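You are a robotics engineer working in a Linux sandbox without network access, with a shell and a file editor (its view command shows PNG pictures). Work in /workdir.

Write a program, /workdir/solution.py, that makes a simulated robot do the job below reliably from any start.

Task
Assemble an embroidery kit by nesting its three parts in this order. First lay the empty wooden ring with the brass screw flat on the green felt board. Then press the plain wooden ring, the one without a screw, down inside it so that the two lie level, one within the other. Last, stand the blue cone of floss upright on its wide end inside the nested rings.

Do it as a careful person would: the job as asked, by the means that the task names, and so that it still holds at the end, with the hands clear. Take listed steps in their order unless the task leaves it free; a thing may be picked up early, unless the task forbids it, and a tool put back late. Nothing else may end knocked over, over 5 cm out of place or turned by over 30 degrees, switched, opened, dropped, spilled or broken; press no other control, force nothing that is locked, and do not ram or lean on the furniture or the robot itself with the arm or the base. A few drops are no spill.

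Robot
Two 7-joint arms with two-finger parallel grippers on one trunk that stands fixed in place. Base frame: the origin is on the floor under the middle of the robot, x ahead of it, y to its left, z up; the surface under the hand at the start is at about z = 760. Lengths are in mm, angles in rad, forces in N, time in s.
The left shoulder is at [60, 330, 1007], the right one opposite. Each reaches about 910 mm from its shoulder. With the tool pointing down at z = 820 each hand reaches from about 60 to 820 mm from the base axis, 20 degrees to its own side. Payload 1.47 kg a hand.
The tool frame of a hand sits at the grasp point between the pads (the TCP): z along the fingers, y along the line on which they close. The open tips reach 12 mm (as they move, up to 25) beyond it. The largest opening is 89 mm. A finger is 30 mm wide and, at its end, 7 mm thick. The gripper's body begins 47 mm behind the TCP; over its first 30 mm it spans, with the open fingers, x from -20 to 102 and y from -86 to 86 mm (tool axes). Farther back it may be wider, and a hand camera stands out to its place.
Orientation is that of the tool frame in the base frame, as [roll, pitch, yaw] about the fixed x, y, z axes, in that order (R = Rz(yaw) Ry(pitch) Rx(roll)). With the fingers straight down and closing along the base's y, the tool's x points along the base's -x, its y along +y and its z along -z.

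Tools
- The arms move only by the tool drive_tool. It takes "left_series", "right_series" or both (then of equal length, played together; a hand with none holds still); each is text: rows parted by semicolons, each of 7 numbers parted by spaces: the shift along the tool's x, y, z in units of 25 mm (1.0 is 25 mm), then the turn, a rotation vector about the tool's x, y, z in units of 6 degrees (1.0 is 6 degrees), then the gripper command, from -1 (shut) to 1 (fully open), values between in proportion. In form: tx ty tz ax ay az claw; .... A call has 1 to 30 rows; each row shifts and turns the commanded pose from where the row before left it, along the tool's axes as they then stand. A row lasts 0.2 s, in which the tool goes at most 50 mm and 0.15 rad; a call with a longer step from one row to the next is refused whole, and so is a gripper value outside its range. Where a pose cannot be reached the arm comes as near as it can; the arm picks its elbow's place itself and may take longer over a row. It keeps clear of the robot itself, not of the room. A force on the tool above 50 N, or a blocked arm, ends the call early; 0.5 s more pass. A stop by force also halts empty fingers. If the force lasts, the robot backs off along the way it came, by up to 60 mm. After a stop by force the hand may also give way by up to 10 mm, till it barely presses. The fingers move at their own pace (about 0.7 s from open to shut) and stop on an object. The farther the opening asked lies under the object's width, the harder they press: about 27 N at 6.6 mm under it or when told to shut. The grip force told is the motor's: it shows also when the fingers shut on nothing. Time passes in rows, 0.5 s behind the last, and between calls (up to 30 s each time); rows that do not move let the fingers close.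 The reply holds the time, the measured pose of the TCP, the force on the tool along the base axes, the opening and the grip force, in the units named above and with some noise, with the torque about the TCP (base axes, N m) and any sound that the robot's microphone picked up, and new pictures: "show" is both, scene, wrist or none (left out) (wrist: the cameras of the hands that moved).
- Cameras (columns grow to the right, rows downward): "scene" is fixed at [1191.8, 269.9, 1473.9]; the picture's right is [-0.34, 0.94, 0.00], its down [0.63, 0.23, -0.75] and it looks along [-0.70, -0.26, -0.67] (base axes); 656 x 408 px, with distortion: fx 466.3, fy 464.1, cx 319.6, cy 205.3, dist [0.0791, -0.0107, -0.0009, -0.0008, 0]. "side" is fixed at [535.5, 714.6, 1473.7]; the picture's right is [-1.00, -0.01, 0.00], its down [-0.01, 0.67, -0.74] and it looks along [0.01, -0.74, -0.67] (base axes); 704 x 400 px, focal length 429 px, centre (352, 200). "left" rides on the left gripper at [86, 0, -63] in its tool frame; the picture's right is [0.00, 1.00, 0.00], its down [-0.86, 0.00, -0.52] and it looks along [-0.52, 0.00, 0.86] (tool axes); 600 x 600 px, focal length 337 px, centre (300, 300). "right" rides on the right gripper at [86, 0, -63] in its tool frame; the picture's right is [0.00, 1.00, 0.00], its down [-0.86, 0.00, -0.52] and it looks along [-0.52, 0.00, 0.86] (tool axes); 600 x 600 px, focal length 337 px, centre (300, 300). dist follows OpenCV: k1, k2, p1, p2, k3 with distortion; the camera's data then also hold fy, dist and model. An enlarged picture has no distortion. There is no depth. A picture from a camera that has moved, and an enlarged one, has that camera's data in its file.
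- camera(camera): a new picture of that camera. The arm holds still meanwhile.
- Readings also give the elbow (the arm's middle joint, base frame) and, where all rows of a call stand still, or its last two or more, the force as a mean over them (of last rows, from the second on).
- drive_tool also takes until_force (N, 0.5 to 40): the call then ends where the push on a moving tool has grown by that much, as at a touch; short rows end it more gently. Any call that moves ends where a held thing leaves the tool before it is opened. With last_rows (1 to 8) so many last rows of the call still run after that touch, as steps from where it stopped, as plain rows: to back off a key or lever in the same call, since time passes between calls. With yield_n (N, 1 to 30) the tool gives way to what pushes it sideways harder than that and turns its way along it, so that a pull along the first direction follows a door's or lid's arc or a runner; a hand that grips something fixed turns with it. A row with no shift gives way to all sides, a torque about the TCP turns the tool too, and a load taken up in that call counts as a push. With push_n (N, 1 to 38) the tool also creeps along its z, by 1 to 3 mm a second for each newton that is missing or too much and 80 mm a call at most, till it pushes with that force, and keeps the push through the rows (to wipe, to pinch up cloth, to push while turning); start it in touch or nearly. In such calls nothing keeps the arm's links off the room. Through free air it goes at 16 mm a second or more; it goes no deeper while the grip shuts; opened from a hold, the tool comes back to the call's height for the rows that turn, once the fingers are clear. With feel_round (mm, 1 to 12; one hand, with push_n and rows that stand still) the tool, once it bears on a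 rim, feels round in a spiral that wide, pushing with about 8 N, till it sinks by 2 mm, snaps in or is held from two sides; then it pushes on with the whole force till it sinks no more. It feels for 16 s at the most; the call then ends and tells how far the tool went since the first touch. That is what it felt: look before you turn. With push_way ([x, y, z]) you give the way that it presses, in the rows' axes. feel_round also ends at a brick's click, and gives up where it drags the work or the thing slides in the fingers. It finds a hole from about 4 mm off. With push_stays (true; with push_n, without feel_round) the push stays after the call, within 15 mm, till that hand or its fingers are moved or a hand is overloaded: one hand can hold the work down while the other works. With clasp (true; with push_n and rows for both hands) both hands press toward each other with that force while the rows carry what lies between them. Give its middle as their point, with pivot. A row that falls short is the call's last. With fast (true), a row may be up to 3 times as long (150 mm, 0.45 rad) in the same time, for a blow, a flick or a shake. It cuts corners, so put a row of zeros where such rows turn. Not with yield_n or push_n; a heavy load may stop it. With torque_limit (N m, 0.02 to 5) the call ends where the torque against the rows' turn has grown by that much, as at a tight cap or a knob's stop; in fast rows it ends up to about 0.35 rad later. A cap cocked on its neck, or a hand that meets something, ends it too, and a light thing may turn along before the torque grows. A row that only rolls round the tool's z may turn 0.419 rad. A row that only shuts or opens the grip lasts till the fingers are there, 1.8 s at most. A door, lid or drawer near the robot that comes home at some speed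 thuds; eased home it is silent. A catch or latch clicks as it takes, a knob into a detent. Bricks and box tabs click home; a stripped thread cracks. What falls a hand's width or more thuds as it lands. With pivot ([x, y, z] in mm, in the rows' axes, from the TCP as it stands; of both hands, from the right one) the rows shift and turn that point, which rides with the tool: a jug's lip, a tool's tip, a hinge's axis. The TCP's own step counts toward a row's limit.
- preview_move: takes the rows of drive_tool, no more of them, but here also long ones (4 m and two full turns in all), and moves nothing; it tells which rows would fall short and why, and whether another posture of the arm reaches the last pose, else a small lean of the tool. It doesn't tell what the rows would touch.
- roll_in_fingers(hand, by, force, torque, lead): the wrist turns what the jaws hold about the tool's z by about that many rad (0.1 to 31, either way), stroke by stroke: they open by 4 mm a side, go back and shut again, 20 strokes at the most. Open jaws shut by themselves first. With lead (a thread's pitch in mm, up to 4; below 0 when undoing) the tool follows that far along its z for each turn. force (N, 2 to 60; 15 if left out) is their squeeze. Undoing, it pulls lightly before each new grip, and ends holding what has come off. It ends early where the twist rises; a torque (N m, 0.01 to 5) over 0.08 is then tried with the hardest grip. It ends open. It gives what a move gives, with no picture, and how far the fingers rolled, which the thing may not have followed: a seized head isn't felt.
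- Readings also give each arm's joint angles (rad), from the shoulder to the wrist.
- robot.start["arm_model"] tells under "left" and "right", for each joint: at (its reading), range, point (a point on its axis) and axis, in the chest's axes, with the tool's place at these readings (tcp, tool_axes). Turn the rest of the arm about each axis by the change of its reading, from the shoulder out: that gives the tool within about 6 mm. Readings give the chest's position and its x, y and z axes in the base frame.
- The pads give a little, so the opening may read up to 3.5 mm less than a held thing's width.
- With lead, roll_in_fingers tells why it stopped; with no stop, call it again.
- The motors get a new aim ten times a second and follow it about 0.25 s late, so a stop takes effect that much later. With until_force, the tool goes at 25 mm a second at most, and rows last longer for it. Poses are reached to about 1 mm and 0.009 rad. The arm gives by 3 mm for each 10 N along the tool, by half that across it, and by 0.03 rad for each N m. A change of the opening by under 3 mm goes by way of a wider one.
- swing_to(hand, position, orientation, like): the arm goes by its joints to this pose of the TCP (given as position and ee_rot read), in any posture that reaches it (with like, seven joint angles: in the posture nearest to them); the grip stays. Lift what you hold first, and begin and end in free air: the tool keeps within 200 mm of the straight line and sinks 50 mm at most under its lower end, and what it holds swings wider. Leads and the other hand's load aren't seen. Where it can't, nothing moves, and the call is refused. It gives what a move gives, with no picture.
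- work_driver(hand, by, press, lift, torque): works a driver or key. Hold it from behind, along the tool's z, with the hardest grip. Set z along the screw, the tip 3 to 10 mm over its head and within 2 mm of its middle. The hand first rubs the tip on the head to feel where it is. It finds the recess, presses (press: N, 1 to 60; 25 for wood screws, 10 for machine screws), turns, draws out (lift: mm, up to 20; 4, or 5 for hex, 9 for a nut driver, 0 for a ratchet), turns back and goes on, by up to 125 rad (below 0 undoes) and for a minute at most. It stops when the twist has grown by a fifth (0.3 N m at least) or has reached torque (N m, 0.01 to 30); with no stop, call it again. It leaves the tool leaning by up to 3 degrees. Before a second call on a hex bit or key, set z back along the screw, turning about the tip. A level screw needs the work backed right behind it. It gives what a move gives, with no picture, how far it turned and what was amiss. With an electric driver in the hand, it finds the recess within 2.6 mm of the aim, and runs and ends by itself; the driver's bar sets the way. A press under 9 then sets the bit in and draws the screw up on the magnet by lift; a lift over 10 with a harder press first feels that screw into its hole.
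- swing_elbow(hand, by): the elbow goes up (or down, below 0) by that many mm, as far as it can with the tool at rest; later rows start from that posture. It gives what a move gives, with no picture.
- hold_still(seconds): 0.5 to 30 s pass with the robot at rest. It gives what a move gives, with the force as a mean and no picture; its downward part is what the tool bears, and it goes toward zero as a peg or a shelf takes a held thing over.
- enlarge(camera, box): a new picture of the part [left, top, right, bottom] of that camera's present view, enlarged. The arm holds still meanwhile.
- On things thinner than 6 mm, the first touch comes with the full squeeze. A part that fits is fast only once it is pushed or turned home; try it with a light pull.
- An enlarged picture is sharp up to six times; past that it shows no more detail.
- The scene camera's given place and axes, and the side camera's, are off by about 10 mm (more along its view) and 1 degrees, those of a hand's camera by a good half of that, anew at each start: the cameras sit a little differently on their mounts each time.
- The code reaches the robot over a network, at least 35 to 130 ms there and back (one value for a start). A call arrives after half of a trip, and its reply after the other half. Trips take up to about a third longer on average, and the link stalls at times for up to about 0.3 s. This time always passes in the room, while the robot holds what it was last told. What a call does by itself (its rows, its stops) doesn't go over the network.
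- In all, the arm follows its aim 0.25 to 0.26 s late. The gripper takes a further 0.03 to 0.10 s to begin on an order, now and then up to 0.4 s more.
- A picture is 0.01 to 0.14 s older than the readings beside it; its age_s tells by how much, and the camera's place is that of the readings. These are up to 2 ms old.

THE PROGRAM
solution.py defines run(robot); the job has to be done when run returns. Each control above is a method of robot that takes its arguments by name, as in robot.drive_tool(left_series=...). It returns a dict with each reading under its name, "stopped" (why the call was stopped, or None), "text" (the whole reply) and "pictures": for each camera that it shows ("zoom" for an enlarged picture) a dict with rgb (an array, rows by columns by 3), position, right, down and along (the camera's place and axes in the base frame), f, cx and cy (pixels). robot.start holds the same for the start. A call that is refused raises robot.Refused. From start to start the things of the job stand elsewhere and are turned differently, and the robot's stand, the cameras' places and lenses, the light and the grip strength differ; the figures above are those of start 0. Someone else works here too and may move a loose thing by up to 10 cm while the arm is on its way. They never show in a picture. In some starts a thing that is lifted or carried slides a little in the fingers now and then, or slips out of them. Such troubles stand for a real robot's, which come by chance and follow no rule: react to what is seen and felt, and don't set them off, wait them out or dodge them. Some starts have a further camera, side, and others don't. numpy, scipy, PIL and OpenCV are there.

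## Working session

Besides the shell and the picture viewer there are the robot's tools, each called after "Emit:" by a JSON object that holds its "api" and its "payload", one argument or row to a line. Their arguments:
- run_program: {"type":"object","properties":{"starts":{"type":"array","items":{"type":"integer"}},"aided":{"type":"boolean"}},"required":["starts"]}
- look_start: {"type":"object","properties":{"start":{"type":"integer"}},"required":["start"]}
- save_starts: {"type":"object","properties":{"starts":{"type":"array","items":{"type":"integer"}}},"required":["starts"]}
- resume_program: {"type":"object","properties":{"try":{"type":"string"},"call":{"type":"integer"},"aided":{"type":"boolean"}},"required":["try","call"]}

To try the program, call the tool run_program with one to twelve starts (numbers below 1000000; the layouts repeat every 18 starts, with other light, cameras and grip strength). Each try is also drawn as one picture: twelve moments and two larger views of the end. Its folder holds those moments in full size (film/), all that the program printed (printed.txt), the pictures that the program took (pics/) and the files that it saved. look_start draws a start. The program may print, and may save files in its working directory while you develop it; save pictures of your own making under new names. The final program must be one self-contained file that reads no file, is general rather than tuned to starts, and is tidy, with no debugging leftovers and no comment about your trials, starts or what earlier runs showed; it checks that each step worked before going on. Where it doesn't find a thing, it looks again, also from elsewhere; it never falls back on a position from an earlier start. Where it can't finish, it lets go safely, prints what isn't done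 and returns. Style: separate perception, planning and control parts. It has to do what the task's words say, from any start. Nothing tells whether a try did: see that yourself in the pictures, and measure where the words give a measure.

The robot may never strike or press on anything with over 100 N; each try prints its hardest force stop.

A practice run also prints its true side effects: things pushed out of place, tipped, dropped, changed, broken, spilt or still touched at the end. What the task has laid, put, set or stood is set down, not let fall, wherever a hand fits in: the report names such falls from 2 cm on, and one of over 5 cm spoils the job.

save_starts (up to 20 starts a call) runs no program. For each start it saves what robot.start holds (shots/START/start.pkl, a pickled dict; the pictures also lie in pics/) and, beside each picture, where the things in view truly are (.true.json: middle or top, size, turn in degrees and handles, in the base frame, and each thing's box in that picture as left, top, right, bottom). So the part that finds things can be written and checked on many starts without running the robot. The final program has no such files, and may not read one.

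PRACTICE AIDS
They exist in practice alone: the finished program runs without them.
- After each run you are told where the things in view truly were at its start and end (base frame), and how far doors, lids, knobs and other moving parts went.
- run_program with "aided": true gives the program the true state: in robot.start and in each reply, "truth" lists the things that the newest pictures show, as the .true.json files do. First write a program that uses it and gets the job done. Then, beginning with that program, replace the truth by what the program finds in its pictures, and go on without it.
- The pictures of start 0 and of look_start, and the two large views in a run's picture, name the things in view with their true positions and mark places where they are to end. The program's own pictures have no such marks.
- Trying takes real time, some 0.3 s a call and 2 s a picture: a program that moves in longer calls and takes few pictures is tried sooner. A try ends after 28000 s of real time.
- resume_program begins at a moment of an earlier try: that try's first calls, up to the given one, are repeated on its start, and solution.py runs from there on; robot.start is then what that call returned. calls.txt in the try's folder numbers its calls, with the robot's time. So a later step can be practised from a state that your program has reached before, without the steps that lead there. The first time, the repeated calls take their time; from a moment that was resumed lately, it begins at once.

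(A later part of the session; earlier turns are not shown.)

View /workdir/runs/025_start216/film.png

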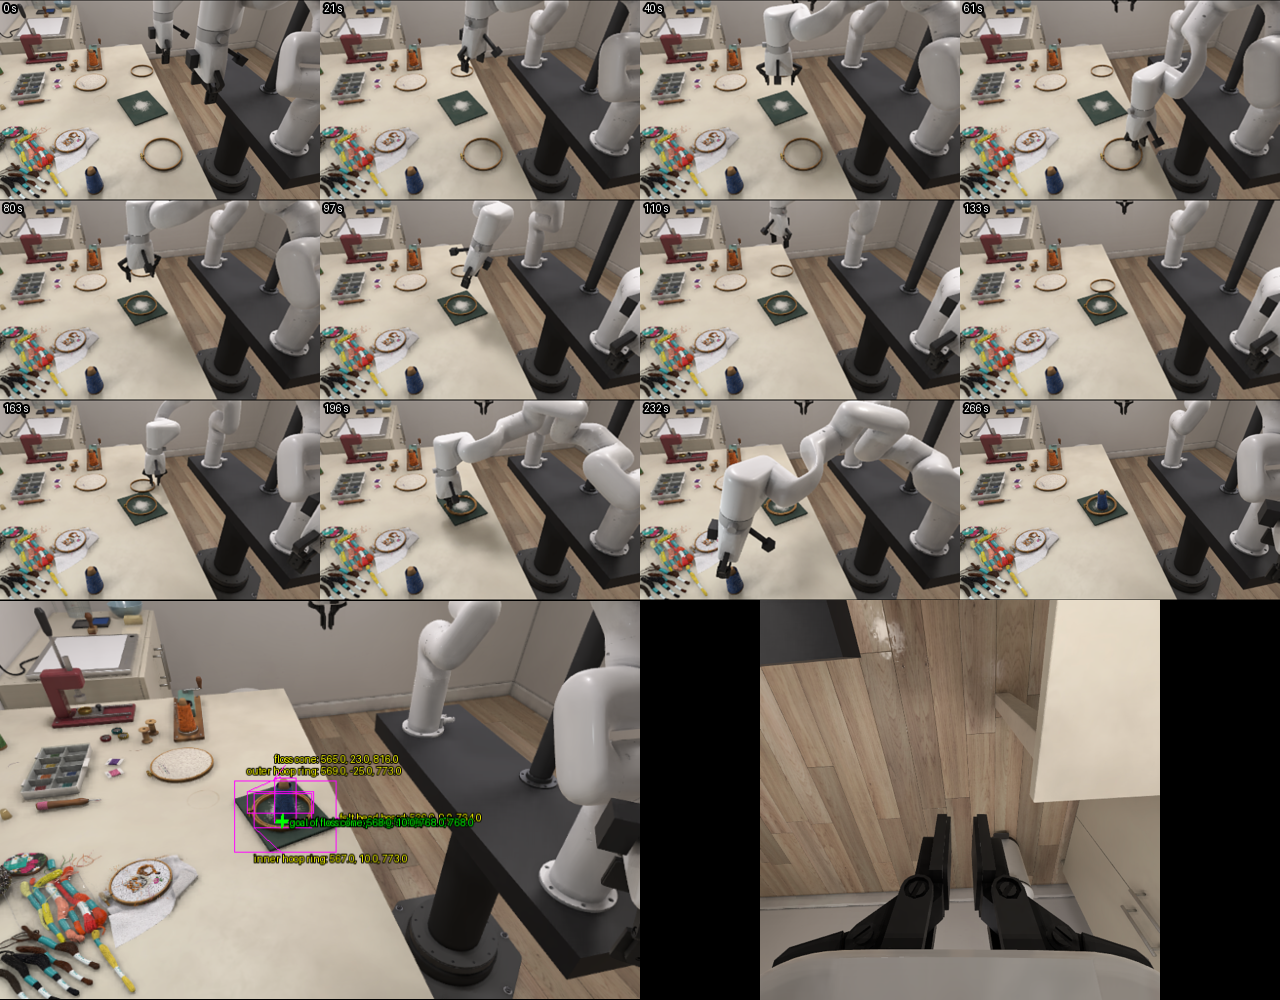

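```bash
cd /workdir; cat dev/p0_head.py; cat dev/p3_control.py
```

```text
"""Assemble an embroidery kit: screw ring on the board, plain ring in it, cone in both.

The file has four parts: perception (pictures to poses), planning (poses to tool paths),
control (tool paths to robot calls) and the job that ties them together.

Lengths are in mm and angles in rad, in the base frame. A pose is the vector
[x, y, z, lean_x, lean_y, yaw]: a lean about a level axis, followed by a turn about the
vertical. With no lean a ring or the board lies flat, the cone stands and a tool points down.
"""
import itertools
from dataclasses import dataclass, field, replace

import cv2
import numpy as np
from scipy.ndimage import map_coordinates, uniform_filter1d
from scipy.optimize import least_squares
from scipy.spatial.transform import Rotation

# ======================================================================================
# Geometry and the parts of the kit
# ======================================================================================

UP = np.array([0.0, 0.0, 1.0])
FINGERS_DOWN = np.diag([-1.0, 1.0, -1.0])
TABLE_GUESS = 760.0
FULL_OPENING = 89.0


class Setback(Exception):
    """A step did not go as planned; the job makes the hands safe and looks again."""


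def make_pose(position, yaw=0.0, lean=(0.0, 0.0)):
    return np.array([*position, *lean, yaw], float)


def shifted(pose, shift):
    return pose + np.r_[shift, 0.0, 0.0, 0.0]


def at_height(pose, z):
    return shifted(pose, (z - pose[2]) * UP)


def heading(angle):
    """Level unit vector(s) at the given angle(s)."""
    return np.stack([np.cos(angle), np.sin(angle), np.zeros_like(angle)], axis=-1)


def bearing(vector):
    return np.arctan2(vector[1], vector[0])


def wrap(angle):
    return (angle + np.pi) % (2 * np.pi) - np.pi


def apart(a, b):
    """Level distance between two places."""
    return float(np.hypot(a[0] - b[0], a[1] - b[1]))


def rotation(vector):
    return cv2.Rodrigues(np.asarray(vector, float))[0]


def axes_of(pose):
    return rotation(pose[5] * UP) @ rotation([pose[3], pose[4], 0.0])


def tool_axes(pose):
    return axes_of(pose) @ FINGERS_DOWN


def slant(pose):
    return float(np.hypot(pose[3], pose[4]))


def lean_towards(direction):
    """The lean that takes the vertical into the given direction."""
    angle = np.arctan2(np.hypot(direction[0], direction[1]), direction[2])
    return angle * heading(bearing(direction) + np.pi / 2)[:2]


def pose_from(position, axes, near_yaw=0.0):
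    """The pose with these axes whose yaw lies within half a turn of near_yaw."""
    lean = np.r_[lean_towards(axes[:, 2]), 0.0]
    yaw = near_yaw + wrap(bearing((rotation(-lean) @ axes)[:, 0]) - near_yaw)
    return make_pose(position, yaw, (rotation(-yaw * UP) @ lean)[:2])


def tip_reach(opening):
    """How far the fingertips reach beyond the TCP at this opening."""
    return float(np.interp(opening, [0, 8, 24, 44, 66, 89], [24.4, 25.0, 25.2, 23.4, 19.5, 12.4]))


@dataclass(frozen=True)
class Ring:
    """A wooden ring. Its pose is that of its middle; its radius goes to the middle of the wall."""
    name: str
    radius: float
    half_wall: float = 2.0
    cue = "wood"
    half_height = 5.0
    rounding = 1.0
    angles = np.linspace(0, 2 * np.pi, 144, endpoint=False)

    def circle(self, pose, angles=angles, extra=0.0):
        return pose[:3] + (self.radius + extra) * heading(angles) @ axes_of(pose).T

    def outline(self, pose, eye):
        """Points, tangents and outward directions of the outer, then the inner silhouette."""
        axes = axes_of(pose)
        radial = np.tile(heading(self.angles), (2, 1))
        side = np.repeat([1.0, -1.0], len(self.angles))
        sight = (eye - pose[:3]) @ axes - self.radius * radial
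        normal = np.c_[sight[:, 2], -(sight * radial).sum(1)]
        normal *= (side / np.linalg.norm(normal, axis=1))[:, None]
        corner = np.array([self.half_wall, self.half_height]) - self.rounding
        edge = corner * np.sign(normal) + self.rounding * normal
        points = radial * (self.radius + edge[:, :1]) + edge[:, 1:] * UP
        outward = radial * normal[:, :1] + normal[:, 1:] * UP
        return pose[:3] + points @ axes.T, np.cross(UP, radial) @ axes.T, outward @ axes.T

    def pieces(self, pose):
        """Corner points of convex pieces that together enclose the ring."""
        angles = np.linspace(0, 2 * np.pi, 49)
        rise = (self.half_height + 0.6) * axes_of(pose)[:, 2]
        rims = np.array([self.circle(pose, angles, a * (self.half_wall + 0.6)) + b * rise
                         for a in (1, -1) for b in (1, -1)])
        return [rims[:, k:k + 2].reshape(-1, 3) for k in range(len(angles) - 1)]


class Board:
    """The felt board. Its pose is that of the middle of its underside."""
    name = "felt board"
    cue = "felt"
    half_size = np.array([79.9, 99.9])
    thickness = 8.0
    edge_height = 5.8                       # the felt drops a little towards the edge

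    def outline(self, pose, eye):
        """Points, tangents and outward directions of the silhouette."""
        axes = axes_of(pose)
        outward = np.repeat(heading(np.arange(4) * np.pi / 2), 40, axis=0)
        along = np.cross(UP, outward)
        spread = np.tile(np.linspace(-0.92, 0.92, 40), 4)[:, None]
        points = (outward + spread * along) * np.r_[self.half_size, 0.0]
        flank_hidden = (((eye - pose[:3]) @ axes - points) * outward).sum(1) < 0
        points[flank_hidden, 2] = self.edge_height
        return pose[:3] + points @ axes.T, along @ axes.T, outward @ axes.T

    def margin(self, pose, points):
        """How far inside the board's edge the points lie."""
        local = ((points - pose[:3]) @ axes_of(pose))[..., :2]
        return (self.half_size - np.abs(local)).min(axis=-1)


class Cone:
    """The cone of floss. Its pose is that of the middle of its wide end."""
    name = "blue cone"
    radius = 24.0
    height = 96.0
    floss = ((8.5, 23.3), (84.0, 15.8))     # height and radius of the winding's two ends
    taper = 0.2                             # width that the fingers feel it lose per unit of height
    lying_lean = np.pi / 2 + 0.1
    footprint = (radius + 3) * heading(np.linspace(0, 2 * np.pi, 24))

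    def winding(self, pose, eye):
        """The two rims of the winding, and the parts of them that the eye is sure to see."""
        axes = axes_of(pose)
        angles = np.linspace(-np.pi, np.pi, 37)
        rim = heading(bearing((eye - pose[:3]) @ axes) + angles)
        low, top = (pose[:3] + (radius * rim + height * UP) @ axes.T for height, radius in self.floss)
        return np.vstack([low, top]), np.vstack([low[np.abs(angles) < 1.6], top[np.abs(angles) < 0.9]])

    def pieces(self, pose):
        """Corner points of one convex piece that encloses the cone."""
        rim = heading(np.linspace(0, 2 * np.pi, 18))
        points = np.vstack([(self.radius + 2) * rim, 17 * rim + (self.height + 2) * UP])
        return [pose[:3] + points @ axes_of(pose).T]

    def along(self, pose, height):
        """Point(s) of the axis at this height over the wide end."""
        return pose[:3] + np.multiply.outer(height, axes_of(pose)[:, 2])


OUTER = Ring("ring with the screw", 67.85)
INNER = Ring("plain ring", 62.6)
BOTH = Ring("pair of nested rings", 65.2, 4.6)
BOARD = Board()
CONE = Cone()


@dataclass
class World:
    """What this run's pictures have shown so far."""
    table: float = TABLE_GUESS
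    poses: dict = field(default_factory=dict)
    screw: float = None                     # bearing of the screw from its ring's middle
    misses: list = field(default_factory=list)      # tool poses at which a grip did not serve

    @property
    def felt(self):
        return self.table + BOARD.thickness

    @property
    def rim(self):
        """Height of the top of a ring that lies on the board."""
        return self.felt + 2 * Ring.half_height

    def updated(self, poses):
        return replace(self, poses={**self.poses, **poses})

    def others(self, thing):
        """The poses of the rings and the cone, leaving one thing out."""
        return {other: pose for other, pose in self.poses.items() if other not in (thing, BOARD)}

    def ground(self, points):
        """Height of the table or the board under the points."""
        if BOARD not in self.poses:
            return np.full(np.shape(points)[:-1], self.table)
        return np.where(BOARD.margin(self.poses[BOARD], points) > 0, self.felt, self.table)

    def laid_flat(self, ring, place):
        """The pose of a ring that lies flat at this place."""
        pose = make_pose(place[:3])
        return at_height(pose, self.ground(ring.circle(pose)).max() + ring.half_height)

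    def settled(self, ring, pose):
        """A ring's measured pose, set flat on the ground if that is how it lies."""
        flat = self.laid_flat(ring, pose)
        return flat if slant(pose) < 0.03 and abs(pose[2] - flat[2]) < 4 else pose

    def surface(self, points, without):
        """Height of the ground or the rings' walls at the points, leaving one thing out."""
        height = self.ground(points)
        for ring, pose in self.others(without).items():
            if ring is not CONE:
                off_wall = np.abs(np.linalg.norm((points - pose[:3])[..., :2], axis=-1) - ring.radius)
                top = np.maximum(height, pose[2] + ring.half_height)
                height = np.where(off_wall < ring.half_wall + 2, top, height)
        return height


# ======================================================================================
# Control
# ======================================================================================

FREE_STEP, CARRY_STEP, CLOSE_STEP, FEEL_STEP = 38.0, 22.0, 12.0, 2.0    # per row
TURN_STEP = 0.12
TOUCH_FORCE = 4.0
EMPTY_GAP = 2.0                             # fingers that shut this far hold nothing


def claw_for(opening):
    return 2 * opening / FULL_OPENING - 1


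def series(poses, claw):
    """The rows that lead the tool through the poses."""
    rows = []
    for start, end in zip(poses, poses[1:]):
        axes = tool_axes(start)
        turn = Rotation.from_matrix(axes.T @ tool_axes(end)).as_rotvec(degrees=True)
        rows.append(" ".join(f"{v:.5f}" for v in (*((end - start)[:3] @ axes / 25), *(turn / 6), claw)))
    return ";".join(rows)


def steps_needed(start, end, step, turn):
    change = end - start
    return max(1, int(np.ceil(max(np.linalg.norm(change[:3]) / step, np.linalg.norm(change[3:]) / turn))))


class Hand:
    """One arm with its gripper and camera. A move that does not arrive raises a Setback."""

    def __init__(self, robot, side):
        self.robot, self.side = robot, side
        self.arm = Arm(robot.start, side)
        self.white = table_colour(robot.start["pictures"][side])
        self.mount = None
        self.pose = self.aim = measured_pose(robot.start, side)
        self.opening = robot.start[f"{side}_finger_gap"]
        self.claw = claw_for(FULL_OPENING)
        self.load = None                    # the thing in the fingers
        self.grip = None
        self.parked = False

    def _drive(self, poses, **options):
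        reply = self.robot.drive_tool(**{f"{self.side}_series": series(poses, self.claw)}, **options)
        miss = measured_pose(reply, self.side, poses[-1][5]) - poses[-1]
        arrived = np.linalg.norm(miss[:3]) < 6 and np.linalg.norm(miss[3:]) < 0.04
        self.pose = measured_pose(reply, self.side, poses[-1][5] if arrived else poses[len(poses) // 2][5])
        # Rows count from the commanded pose, which the reading shows only roughly.
        self.aim = poses[-1] + 0.5 * miss if arrived and not reply["stopped"] else self.pose
        before, self.opening = self.opening, reply[f"{self.side}_finger_gap"]
        self.parked = False
        if self.load is not None and self.opening <= EMPTY_GAP:
            raise Setback(f"the {self.load.name} has left the fingers")
        if self.load is CONE:
            self.grip = self.grip.slid((before - self.opening) / CONE.taper)
        return reply["stopped"], arrived

    def reaches(self, path):
        """Whether the arm can follow the path from where it is."""
        poses = [self.aim]
        for goal in path:
            poses += list(np.linspace(poses[-1], goal, steps_needed(poses[-1], goal, 250, 0.8) + 1)[1:])
        try:
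            reply = self.robot.preview_move(**{f"{self.side}_series": series(poses, self.claw)})
        except self.robot.Refused:
            return False
        return "fall short" not in reply["text"]

    def move(self, goal, step=FREE_STEP, must_arrive=True):
        """Go straight to a pose, easing in and out."""
        turn = TURN_STEP if self.load is None else 0.6 * TURN_STEP
        for legs in range(-(-steps_needed(self.aim, goal, step, turn) // 25), 0, -1):
            end = self.aim + (goal - self.aim) / legs
            count = steps_needed(self.aim, end, step, turn)
            pace = np.r_[0.35, 0.7, np.ones(count - 1), 0.6, 0.25] if count > 1 else np.array([0.7, 0.3])
            shares = np.r_[0.0, np.cumsum(pace) / pace.sum(), 1.0]
            stopped, arrived = self._drive(self.aim + np.outer(shares, end - self.aim))
            if stopped or (must_arrive and not arrived):
                raise Setback(f"the {self.side} hand did not arrive: {stopped or 'out of reach'}")

    def lower(self, depth, force=TOUCH_FORCE):
        """Feel straight down by at most this much. True if the tool touched something."""
        goal = shifted(self.aim, -depth * UP)
        poses = np.linspace(self.aim, goal, min(steps_needed(self.aim, goal, FEEL_STEP, 1), 30) + 1)
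        stopped, arrived = self._drive(poses, until_force=force)
        if not (stopped or arrived):
            raise Setback(f"the {self.side} hand cannot reach that low")
        return bool(stopped)

    def feel_height(self, point):
        """The height of the surface at about this point, from a light touch with the shut fingers."""
        self.claw = claw_for(0.0)
        self.move(make_pose(point + (tip_reach(0.0) + 25) * UP, self.aim[5]), CARRY_STEP)
        if not self.lower(50):
            raise Setback(f"the {self.side} hand feels no surface")
        return self.pose[2] - tip_reach(0.0)

    def bring(self, stop, step=CARRY_STEP):
        """Move the load, upright, to a stop, gaining any height first."""
        self.lift_to(self.grip.tool(stop)[2])
        self.move(self.grip.tool(stop), step)

    def nudge(self, shift):
        self.move(shifted(self.aim, shift), CLOSE_STEP)

    def open_to(self, opening):
        self.load = self.grip = None
        self.claw = claw_for(opening)
        self._drive([self.aim, self.aim])

    def lift_to(self, height, step=CLOSE_STEP):
        """Go straight up to this height, or as near to it as the arm reaches."""
        if self.aim[2] < height - 4:
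            self.move(at_height(self.aim, height), step, must_arrive=False)

    def rise(self, table):
        self.lift_to(table + SAFE_HEIGHT, CARRY_STEP)

    def view(self, picture=None):
        """A new picture from this hand's camera, or the given one, ready for measuring."""
        picture = picture or self.robot.camera(camera=self.side)["pictures"][self.side]
        view = View(picture, self.white, np.zeros(6) if self.mount is None else self.mount)
        view.hide_fingers(self.pose, self.opening, slack=12.0 if self.mount is None else 2.5)
        return view

    def look_at(self, target, table, distance=250.0, yaw=None, tilt=0.0):
        """Aim the camera at a place on the table and take a picture; None if it is out of reach."""
        self.rise(table)
        self.claw = claw_for(FULL_OPENING)
        options = viewpoints(self.arm, np.r_[target[:2], table], distance,
                             self.aim[5] if yaw is None else yaw, tilt, table)
        tool = next((tool for tool in options[:40:2] if self.reaches([tool])), None)
        if tool is None:
            return None
        self.move(tool)
        if self.opening < FULL_OPENING - 3:
            self.open_to(FULL_OPENING)
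        return self.view()

    def park(self, table):
        if not self.parked:
            self.rise(table)
            self.move(self.arm.parking(table, self.aim[5]))
            self.parked = True
```

```bash
cd /workdir; cat dev/p2_planning.py; cat dev/inj_cone.py dev/inj_ring.py dev/shim.py dev/build.sh dev/ed.py
```

```text
# ======================================================================================
# Planning
# ======================================================================================

SAFE_HEIGHT = 140.0                         # of the TCP over the table: clear of all that stands there
CARRY_HEIGHT = 36.0                         # of a carried thing's underside over the table
WRIST_CLEARANCE = 95.0                      # of the wrist's middle over the table
RING_OPENING = 24.0
GRIP_DEPTH = {OUTER: 7.5, BOTH: 7.5, INNER: 4.5}    # the plain ring's lower half must be free to enter
CONE_GRIP_HEIGHT = 64.0
LYING_CONE_OPENING = 66.0
CONE_PAUSES = (160.0, 100.0)                # from the rings' middle: before the board, before their rim
ELBOW_ROOM = 70.0                           # bare table that is wanted round the middle of a set-down cone

# Balls (x, y, z, radius in tool axes) that enclose a hand with nearly shut fingers.
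HAND_BALLS = np.array([(0, 0, 5, 28), (0, 0, -25, 35), (0, 45, -55, 30), (0, -45, -55, 30),
                       (0, 0, -95, 55), (50, 0, -75, 28), (86, 0, -68, 26), (-40, 0, -120, 35)], float)


class Arm:
    """What one arm can reach, and where its camera looks."""

    def __init__(self, start, side):
        model, chest = start["arm_model"][side], np.array(start["chest axes"])
        joints = np.array(start["chest position"]) + np.array(model["point"]) @ chest
        tool = measured_pose(start, side)
        self.side = side
        self.shoulder = joints[1]
        self.length = np.linalg.norm(joints[3] - joints[1]) + np.linalg.norm(joints[5] - joints[3])
        wrist = (joints[5] - tool[:3]) @ tool_axes(tool)
        self.wrist_back, self.wrist_aside = -wrist[2], np.hypot(wrist[0], wrist[1])
        # The last joint limits the tool's yaw, counted from the way the arm points.
        spin = np.sign(np.array(model["axis"][6]) @ chest @ UP)
        self.yaw_window = np.sort(tool[5] - bearing(tool[:3] - self.shoulder)
                                  + spin * (np.array(model["range"][6]) - model["at"][6]))
        camera = Lens(start["pictures"][side])
        self.eye = (camera.eye - tool[:3]) @ axes_of(tool)
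        self.sight = (camera.axes[2] - 0.16 * camera.axes[1]) @ axes_of(tool)   # just over the fingers

    def yaws(self, place, margin=0.4):
        low, high = bearing(place[:3] - self.shoulder) + self.yaw_window
        return np.linspace(low + margin, high - margin, 28)

    def strain(self, tool):
        """0 for an easy pose, growing as the arm stretches or folds, infinite if it cannot be taken."""
        lean = rotation([*lean_towards(axes_of(tool)[:, 2]), 0.0])
        outward = heading(bearing(tool[:3] - self.shoulder))
        wrist = tool[:3] + lean @ (self.wrist_back * UP - self.wrist_aside * outward)
        reach = np.linalg.norm(wrist - self.shoulder)
        if reach > self.length - 8 or wrist[2] < TABLE_GUESS + WRIST_CLEARANCE:
            return np.inf
        return max(0.0, reach + 80 - self.length, 270 - reach) / 35

    def parking(self, table, yaw):
        place = np.array([self.shoulder[0] + 250, 1.7 * self.shoulder[1], table + 260])
        return make_pose(place, np.clip(yaw, *self.yaws(place, margin=0.7)[[0, -1]]))


def measured_pose(reply, side, near_yaw=0.0):
    axes = Rotation.from_euler("xyz", reply[f"{side}_ee_rot"]).as_matrix()
    return pose_from(reply[f"{side}_position"], axes @ FINGERS_DOWN, near_yaw)


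@dataclass
class Grip:
    """Where a held thing's origin and axis lie relative to the tool."""
    offset: np.ndarray
    axis: np.ndarray

    @classmethod
    def between(cls, tool, pose):
        return cls((pose[:3] - tool[:3]) @ axes_of(tool), axes_of(pose)[:, 2] @ axes_of(tool))

    def thing(self, tool):
        """The thing's pose when the tool is there."""
        axes = axes_of(tool)
        return make_pose(tool[:3] + axes @ self.offset, 0.0, lean_towards(axes @ self.axis))

    def tool(self, stop):
        """The tool pose that holds the thing upright at a stop: its place, with the tool's yaw."""
        tool = make_pose(stop[:3], stop[5], -lean_towards(self.axis))
        return shifted(tool, -axes_of(tool) @ self.offset)

    def slid(self, length):
        """The grip after the thing has slid this far down its own axis."""
        return Grip(self.offset - length * self.axis, self.axis)


@dataclass
class Transfer:
    """A way to move a thing."""
    pick: np.ndarray                        # the tool's pose as it grips
    lifted: np.ndarray                      # the same, clear of the ground
    route: list                             # the thing's stops in the air
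    path: list                              # all the poses that the tool has to reach


def above(tool, table):
    return at_height(tool, max(tool[2], table + SAFE_HEIGHT))


def is_lying(cone):
    return slant(cone) > 0.8


def underside(thing):
    """Height of a flat or standing thing's origin over what it rests on."""
    return 0.0 if thing is CONE else thing.half_height


def landing(thing, place, yaw, world):
    """The stop at which the thing rests, flat or standing, at the place."""
    return make_pose([*place[:2], world.ground(place[:3]) + underside(thing)], yaw)


def viewpoints(arm, target, distance, yaw, tilt, table):
    """Tool poses that aim the hand's camera at the target, nearest to the wished yaw first."""
    outward = bearing(target[:3] - arm.shoulder)
    options = []
    for option, lean_out in itertools.product(arm.yaws(target, margin=0.5), (0.0, 0.2, 0.4, 0.6)):
        lean = lean_out * heading(outward - option - np.pi / 2)[:2] + [0.0, -tilt]
        tool = make_pose(target[:3], option, lean)
        sight = axes_of(tool) @ arm.sight
        tool = shifted(tool, -axes_of(tool) @ arm.eye - distance * sight)
        tool = shifted(tool, sight * max(table + SAFE_HEIGHT - tool[2], 0) / sight[2])
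        if sight[2] < -0.7:
            options.append((abs(option - yaw) + 3 * lean_out + arm.strain(tool), tool))
    return [tool for cost, tool in sorted(options, key=lambda item: item[0]) if cost < np.inf]


def board_spot(arm, board):
    """A point on the felt, a little nearer to the arm than the board's middle."""
    return board[:3] + 40 * heading(bearing(arm.shoulder - board[:3])) + BOARD.thickness * UP


def fingertips(tool, openings):
    """Points of the fingers' ends at each of the openings."""
    local = [(x, sign * (opening / 2 + y), tip_reach(opening)) for opening in openings
             for sign in (1, -1) for y in (0, 3.5, 7) for x in (-15, -7, 0, 7, 15)]
    return tool[:3] + np.array(local) @ tool_axes(tool).T


def raised_clear(tool, openings, world, thing):
    """The tool pose, raised as far as needed to keep the fingertips off what lies there."""
    tips = fingertips(tool, openings)
    return shifted(tool, UP * max(0.0, (world.surface(tips, without=thing) + 1.2 - tips[:, 2]).max()))


def ring_pinch(ring, pose, yaw, side, world):
    """The tool pose that pinches the ring's wall squarely on that side, and how deep it gets hold."""
    square = pose_from(ring.circle(pose, yaw + side * np.pi / 2), axes_of(pose) @ rotation(yaw * UP), yaw)
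    wished = shifted(square, (ring.half_height - GRIP_DEPTH[ring] + tip_reach(6)) * axes_of(pose)[:, 2])
    tool = raised_clear(wished, (6, 15, RING_OPENING), world, ring)
    return tool, GRIP_DEPTH[ring] - (tool[2] - wished[2])


def ring_picks(arm, ring, world):
    """Costs and poses of the ways to pinch a ring, away from the screw and rather on the near side."""
    pose = world.poses[ring]
    for yaw, side in itertools.product(arm.yaws(pose), (1, -1)):
        tool, depth = ring_pinch(ring, pose, yaw, side, world)
        angle = bearing(tool[:3] - pose[:3])
        cost = np.cos(angle) + 0.5 * (GRIP_DEPTH[ring] - depth)
        if ring is not INNER and world.screw is not None:
            from_screw = abs(wrap(angle - world.screw))
            cost += np.inf if from_screw < 0.65 else 0.4 * (from_screw > np.pi - 0.3)
        if depth > 3.2:
            yield cost, tool


def cone_picks(arm, world):
    """Costs and poses of the ways to grip the cone across its axis."""
    pose = world.poses[CONE]
    if not is_lying(pose):
        tilts = (0.0, 0.3, 0.45, 0.6, 0.72, -0.5, -0.8, -1.0)
        for yaw, tilt in itertools.product(arm.yaws(pose, margin=0.25), tilts):
            yield 2 * abs(tilt - 0.3), make_pose(CONE.along(pose, CONE_GRIP_HEIGHT), yaw, (0.0, -tilt))
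        return
    low, high = arm.yaws(pose, margin=0.1)[[0, -1]]
    yaws = bearing(axes_of(pose)[:, 2]) + np.pi * np.arange(-4, 5)
    for yaw, tilt in itertools.product(yaws[(low < yaws) & (yaws < high)], (0.0, 0.35, -0.95, -1.05)):
        tool = make_pose(CONE.along(pose, 52.0), yaw, (0.0, -tilt))
        yield abs(tilt), raised_clear(tool, (36, 50, LYING_CONE_OPENING), world, CONE)


def routes(thing, start, end):
    """Ways through the air: straight, bent to either side, or over the top of the cone.

    The cone itself pauses before each edge that it has to clear, to be raised if it has slid down.
    """
    middle, length = (start + end) / 2, apart(start, end)
    aside = np.cross(UP, heading(bearing(end[:3] - start[:3])))
    pauses = [end + (start - end) * left / length for left in CONE_PAUSES if thing is CONE and left < length - 20]
    yield [start, *pauses, end]
    for bend in (60, -60, 120, -120):
        yield [start, shifted(middle, bend * aside), end]
    yield [shifted(start, 85 * UP), shifted(end, 85 * UP)]


def cone_clearance(path, grip, ring, world):
    """The least gap between the cone and the hand or its ring along the path."""
    if CONE not in world.poses or ring is CONE:
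        return np.inf
    heights = np.linspace(10, CONE.height - 10, 6)
    cone, cone_radii = CONE.along(world.poses[CONE], heights), np.interp(heights, [0, 96], [25, 16])
    gap = np.inf
    for start, end in zip(path, path[1:]):
        for tool in np.linspace(start, end, 3 + int(np.linalg.norm(end[:3] - start[:3]) / 25)):
            balls = tool[:3] + HAND_BALLS[:, :3] @ tool_axes(tool).T
            distances = np.linalg.norm(balls[:, None] - cone, axis=-1) - HAND_BALLS[:, 3:] - cone_radii
            gap = min(gap, distances.min())
            if grip is not None:
                rim = ring.circle(grip.thing(tool), ring.angles[::4])
                gap = min(gap, (np.linalg.norm(rim[:, None] - cone, axis=-1) - 4 - cone_radii).min())
    return gap


def transfers(arm, thing, target, yaw_now, world):
    """Ways for this arm to bring a thing upright to the target, the best first."""
    pose, table = world.poses[thing], world.table
    height = table + CARRY_HEIGHT + underside(thing)
    options = []
    for cost, pick in cone_picks(arm, world) if thing is CONE else ring_picks(arm, thing, world):
        cost += 0.15 * abs(pick[5] - yaw_now) + arm.strain(pick)
        cost += sum(apart(pick, miss) < 35 and abs(wrap(pick[5] - miss[5])) < 0.5 for miss in world.misses)
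        grip = Grip.between(pick, pose)
        if cost == np.inf or not -0.75 < -lean_towards(grip.axis)[1] < 1.35:
            continue
        for yaw in arm.yaws(target):
            end = make_pose([*target[:2], height], yaw)
            tool = grip.tool(end)
            extra = 0.4 * abs(yaw - pick[5]) + arm.strain(tool)
            if thing is INNER and world.screw is not None:
                extra += 1.0 * (abs(wrap(bearing(tool[:3] - target[:3]) - world.screw)) < 0.5)
            if extra < np.inf:
                options.append((cost + extra, pick, grip, end))
    options.sort(key=lambda option: option[0])
    for wanted, detours in ((30.0, 1), (8.0, 5), (4.0, 6)):
        for _, pick, grip, end in options:
            place = grip.tool(landing(thing, target, end[5], world))
            arrival, departure = [above(pick, table), pick], [place, above(place, table)]
            if min(cone_clearance(leg, None, thing, world) for leg in (arrival, departure)) < wanted:
                continue
            start = make_pose([*pose[:2], height], end[5] if is_lying(pose) else pick[5])
            for route in itertools.islice(routes(thing, start, end), detours):
                tools = [grip.tool(stop) for stop in route]
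                if cone_clearance([pick, *tools, place], grip, thing, world) > wanted:
                    lifted = shifted(pick, np.clip(tools[0][2] - pick[2], 20, 40) * UP)
                    yield Transfer(pick, lifted, route, [*arrival, lifted, *tools, *departure])
                    break


def press_points(arm, yaw, world):
    """Sets of three tool poses whose shut fingertips rest on the nested rings, the most spread first."""
    pose = world.poses[INNER]
    yaw = np.clip(yaw, *arm.yaws(pose, margin=0.7)[[0, -1]])
    for spread in (2.1, 1.8, 1.5, 1.2, 0.8, 0.4):
        angles = bearing(arm.shoulder - pose[:3]) + spread * np.array([-1, 0, 1])
        yield [at_height(make_pose(point, yaw), world.rim + tip_reach(0.0))
               for point in INNER.circle(pose, angles, extra=1.0)]


def cone_is_in_the_way(ring, goal, world):
    """Whether the cone is so close to a ring or to its goal that it may hinder the hand."""
    return CONE in world.poses and any(apart(world.poses[CONE], world.poses[thing]) < 2 * OUTER.radius
                                       for thing in (ring, goal))


def handover_places(arms, places):
    """Some of the places, those that both arms reach most easily first."""
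    ranked = sorted(places, key=lambda place: max(apart(place, arm.shoulder) for arm in arms))
    return ranked[:60:12]


def choose_arm(arms, thing, place, target):
    """The side of the arm that reaches the place, and if it can the target, with most ease."""
    extra = 150.0 if thing is CONE else 55.0

    def cost(arm):
        limit = arm.length + arm.wrist_aside + extra
        there, onward = apart(place, arm.shoulder), apart(target, arm.shoulder)
        return there > limit, max(there, onward)

    return min(arms, key=cost).side



# ---- injected cone topples (dev only) ----
_rng = np.random.default_rng()
_left = [3]
_carry = Handler.carry
def _carry2(self, hand, thing, transfer):
    _carry(self, hand, thing, transfer)
    if thing is CONE and _left[0] > 0:
        _left[0] -= 1
        w = self.world; o = w.poses[OUTER]
        ang = np.sign(hand.arm.shoulder[1]) * _rng.uniform(0.9, 1.7)
        r = _rng.choice([45, 60, 75, 90, 110, 170])
        stop = make_pose([*(o[:3] + r * heading(ang))[:2], w.table + 36], hand.aim[5])
        hand.bring(stop)
        tool = hand.aim.copy()
        if slant(tool) < 0.8 and _rng.random() < 0.7:
            a = _rng.uniform(0, 2 * np.pi); tool[3:5] += 0.5 * np.array([np.cos(a), np.sin(a)])
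            if hand.reaches([tool]): hand.move(tool)
        note('INJECT drop at r', r, hand.pose)
        hand.claw = 1.0; hand._drive([hand.aim] * 6); hand.opening = 0.0
        raise Setback('injected drop')
Handler.carry = _carry2
_wrap(globals(), 'find_cone', lambda a, r: ('none',) if r is None else ('%.2f' % r[0], r[1], 'mid', CONE.along(r[1], 48.)))
ATTEMPTS = 16

# ---- injected ring drops (dev only) ----
_rng = np.random.default_rng()
_left = {OUTER: 1, INNER: 1}
_carry = Handler.carry
def _carry2(self, hand, thing, transfer):
    _carry(self, hand, thing, transfer)
    if thing is not CONE and _left[thing] > 0:
        _left[thing] -= 1
        w = self.world; o = w.poses[BOARD]
        ang = np.sign(hand.arm.shoulder[1]) * np.pi / 2 + _rng.uniform(-0.4, 0.4)
        r = _rng.choice([90, 110, 130] if thing is OUTER else [12, 30, 55, 60, 70, 85])
        hand.bring(make_pose([*(o[:3] + r * heading(ang))[:2], w.table + 41], hand.aim[5]))
        note('INJECT drop at r', r, hand.pose)
        hand.claw = -0.5; hand._drive([hand.aim] * 6); hand.opening = 0.0
        raise Setback('injected drop')
Handler.carry = _carry2
ATTEMPTS = 16


# ---- development shim (not part of the final program) ----
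import pickle as _pickle, time as _time, traceback as _tb
np.set_printoptions(precision=2, suppress=True, linewidth=200)
_run = run
_LOG, _TEXT = [], []
def note(*a):
    _TEXT.append('[%d] ' % len(_LOG) + ' '.join(str(x) for x in a))
class _Rec:
    def __init__(s, robot): s.r = robot; s.start = robot.start; s.Refused = robot.Refused; s.truth = None
    def __getattr__(s, name):
        def call(**kw):
            try: r = getattr(s.r, name)(**kw)
            except s.Refused as e:
                _LOG.append((name, kw, ('refused', str(e)))); note('REFUSED', name, e); raise
            _LOG.append((name, kw, r))
            if r.get('truth'): s.truth = r['truth']
            if name == 'preview_move' and 'fall short' in r['text']: note('  preview', r['text'][:170])
            if r.get('stopped') and 'as much as was asked' not in r['stopped']: note('STOPPED', r['stopped'][:200])
            return r
        return call
def _wrap(owner, name, show):
    f = owner[name] if isinstance(owner, dict) else getattr(owner, name)
    def g(*a, **k):
        r = f(*a, **k); t = show(a, r)
        if t: note(name, *t)
        return r
    if isinstance(owner, dict): owner[name] = g
    else: setattr(owner, name, g)
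_NAMES = {'felt bead board': 'B', 'outer ring': 'O', 'inner hoop ring': 'I', 'floss cone': 'C'}
def _truth(job):
    return {_NAMES[t['name']]: [int(v) for v in t.get('top', t.get('centre'))] + ([t['tilt']] if t.get('tilt') else []) for t in (job.robot.truth or []) if t['name'] in _NAMES and not (t['name'] == 'floss cone' and t['centre'][1] < -380)}
def _p(p): return '(%.1f %.1f %.1f s%.3f)' % (*p[:3], slant(p))
_wrap(globals(), 'solve_mount', lambda a, r: (r[0][:3], np.degrees(r[0][3:]), 'board', r[1], 'misfit %.2f' % r[2], [s[1].matched for s in a[0]]))
_wrap(Lookout, 'survey', lambda a, r: (a[3].name[:5], [t.name[:5] + _p(p) for t, p in a[0].world.poses.items()], 'screw', a[0].world.screw and round(np.degrees(a[0].world.screw)), _truth(a[0])))
_wrap(Handler, 'plan', lambda a, r: (a[1].side, a[2].name, r and (r.pick, len(r.route), r.path[-2])))
_wrap(Lookout, 'check_grip', lambda a, r: (_p(r), 'off', a[1].grip.offset, 'axis', a[1].grip.axis, 'gap', a[1].opening))
_wrap(Lookout, 'line_up', lambda a, r: ('held', _p(r[0]), 'goal', _p(r[1]), _LAST[-1], _truth(a[0])))
_wrap(Job, 'try_insertion', lambda a, r: (r, 'outer', _p(a[0].world.poses[OUTER]), 'held', _p(a[1].grip.thing(a[1].pose))))
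_LAST = []
_wrap(globals(), 'fit_edges', lambda a, r: _LAST.append((r.matched, r.edges.looked_for)))
_wrap(Hand, 'lower', lambda a, r: (a[0].side, r, a[0].pose[:3], 'tips %.1f' % (a[0].pose[2] - tip_reach(a[0].opening))))
_wrap(Hand, 'open_to', lambda a, r: a[1] == 0 and (a[0].side, a[0].opening))
_print = print
def print(*a): note(*a); _print(*a)
def run(robot):
    t0 = _time.process_time()
    try: _run(_Rec(robot))
    except Exception: print('CRASH', _tb.format_exc()[-500:])
    note('cpu %.0f' % (_time.process_time() - t0))
    if type(robot).__name__ != 'Replay':
        _pickle.dump((robot.start, _LOG), open('log.pkl', 'wb'))
        open('notes.txt', 'w').write('\n'.join(_TEXT) + '\n')
#!/bin/bash
cd /workdir/dev
cat p0_head.py p1_perception.py p2_planning.py p3_control.py p4_job.py > final.py
cat p0_head.py p1_perception.py > perc.py
cat final.py "$@" > ../solution.py
python3 -m py_compile ../solution.py
def sub(path, old, new):
    s=open(path).read()
    assert s.count(old)>=1, (path, old)
    open(path,'w').write(s.replace(old,new))
def between(path, a, b, new):
    s=open(path).read()
    i=s.index(a); j=s.index(b,i)
    open(path,'w').write(s[:i]+new+s[j:])
```

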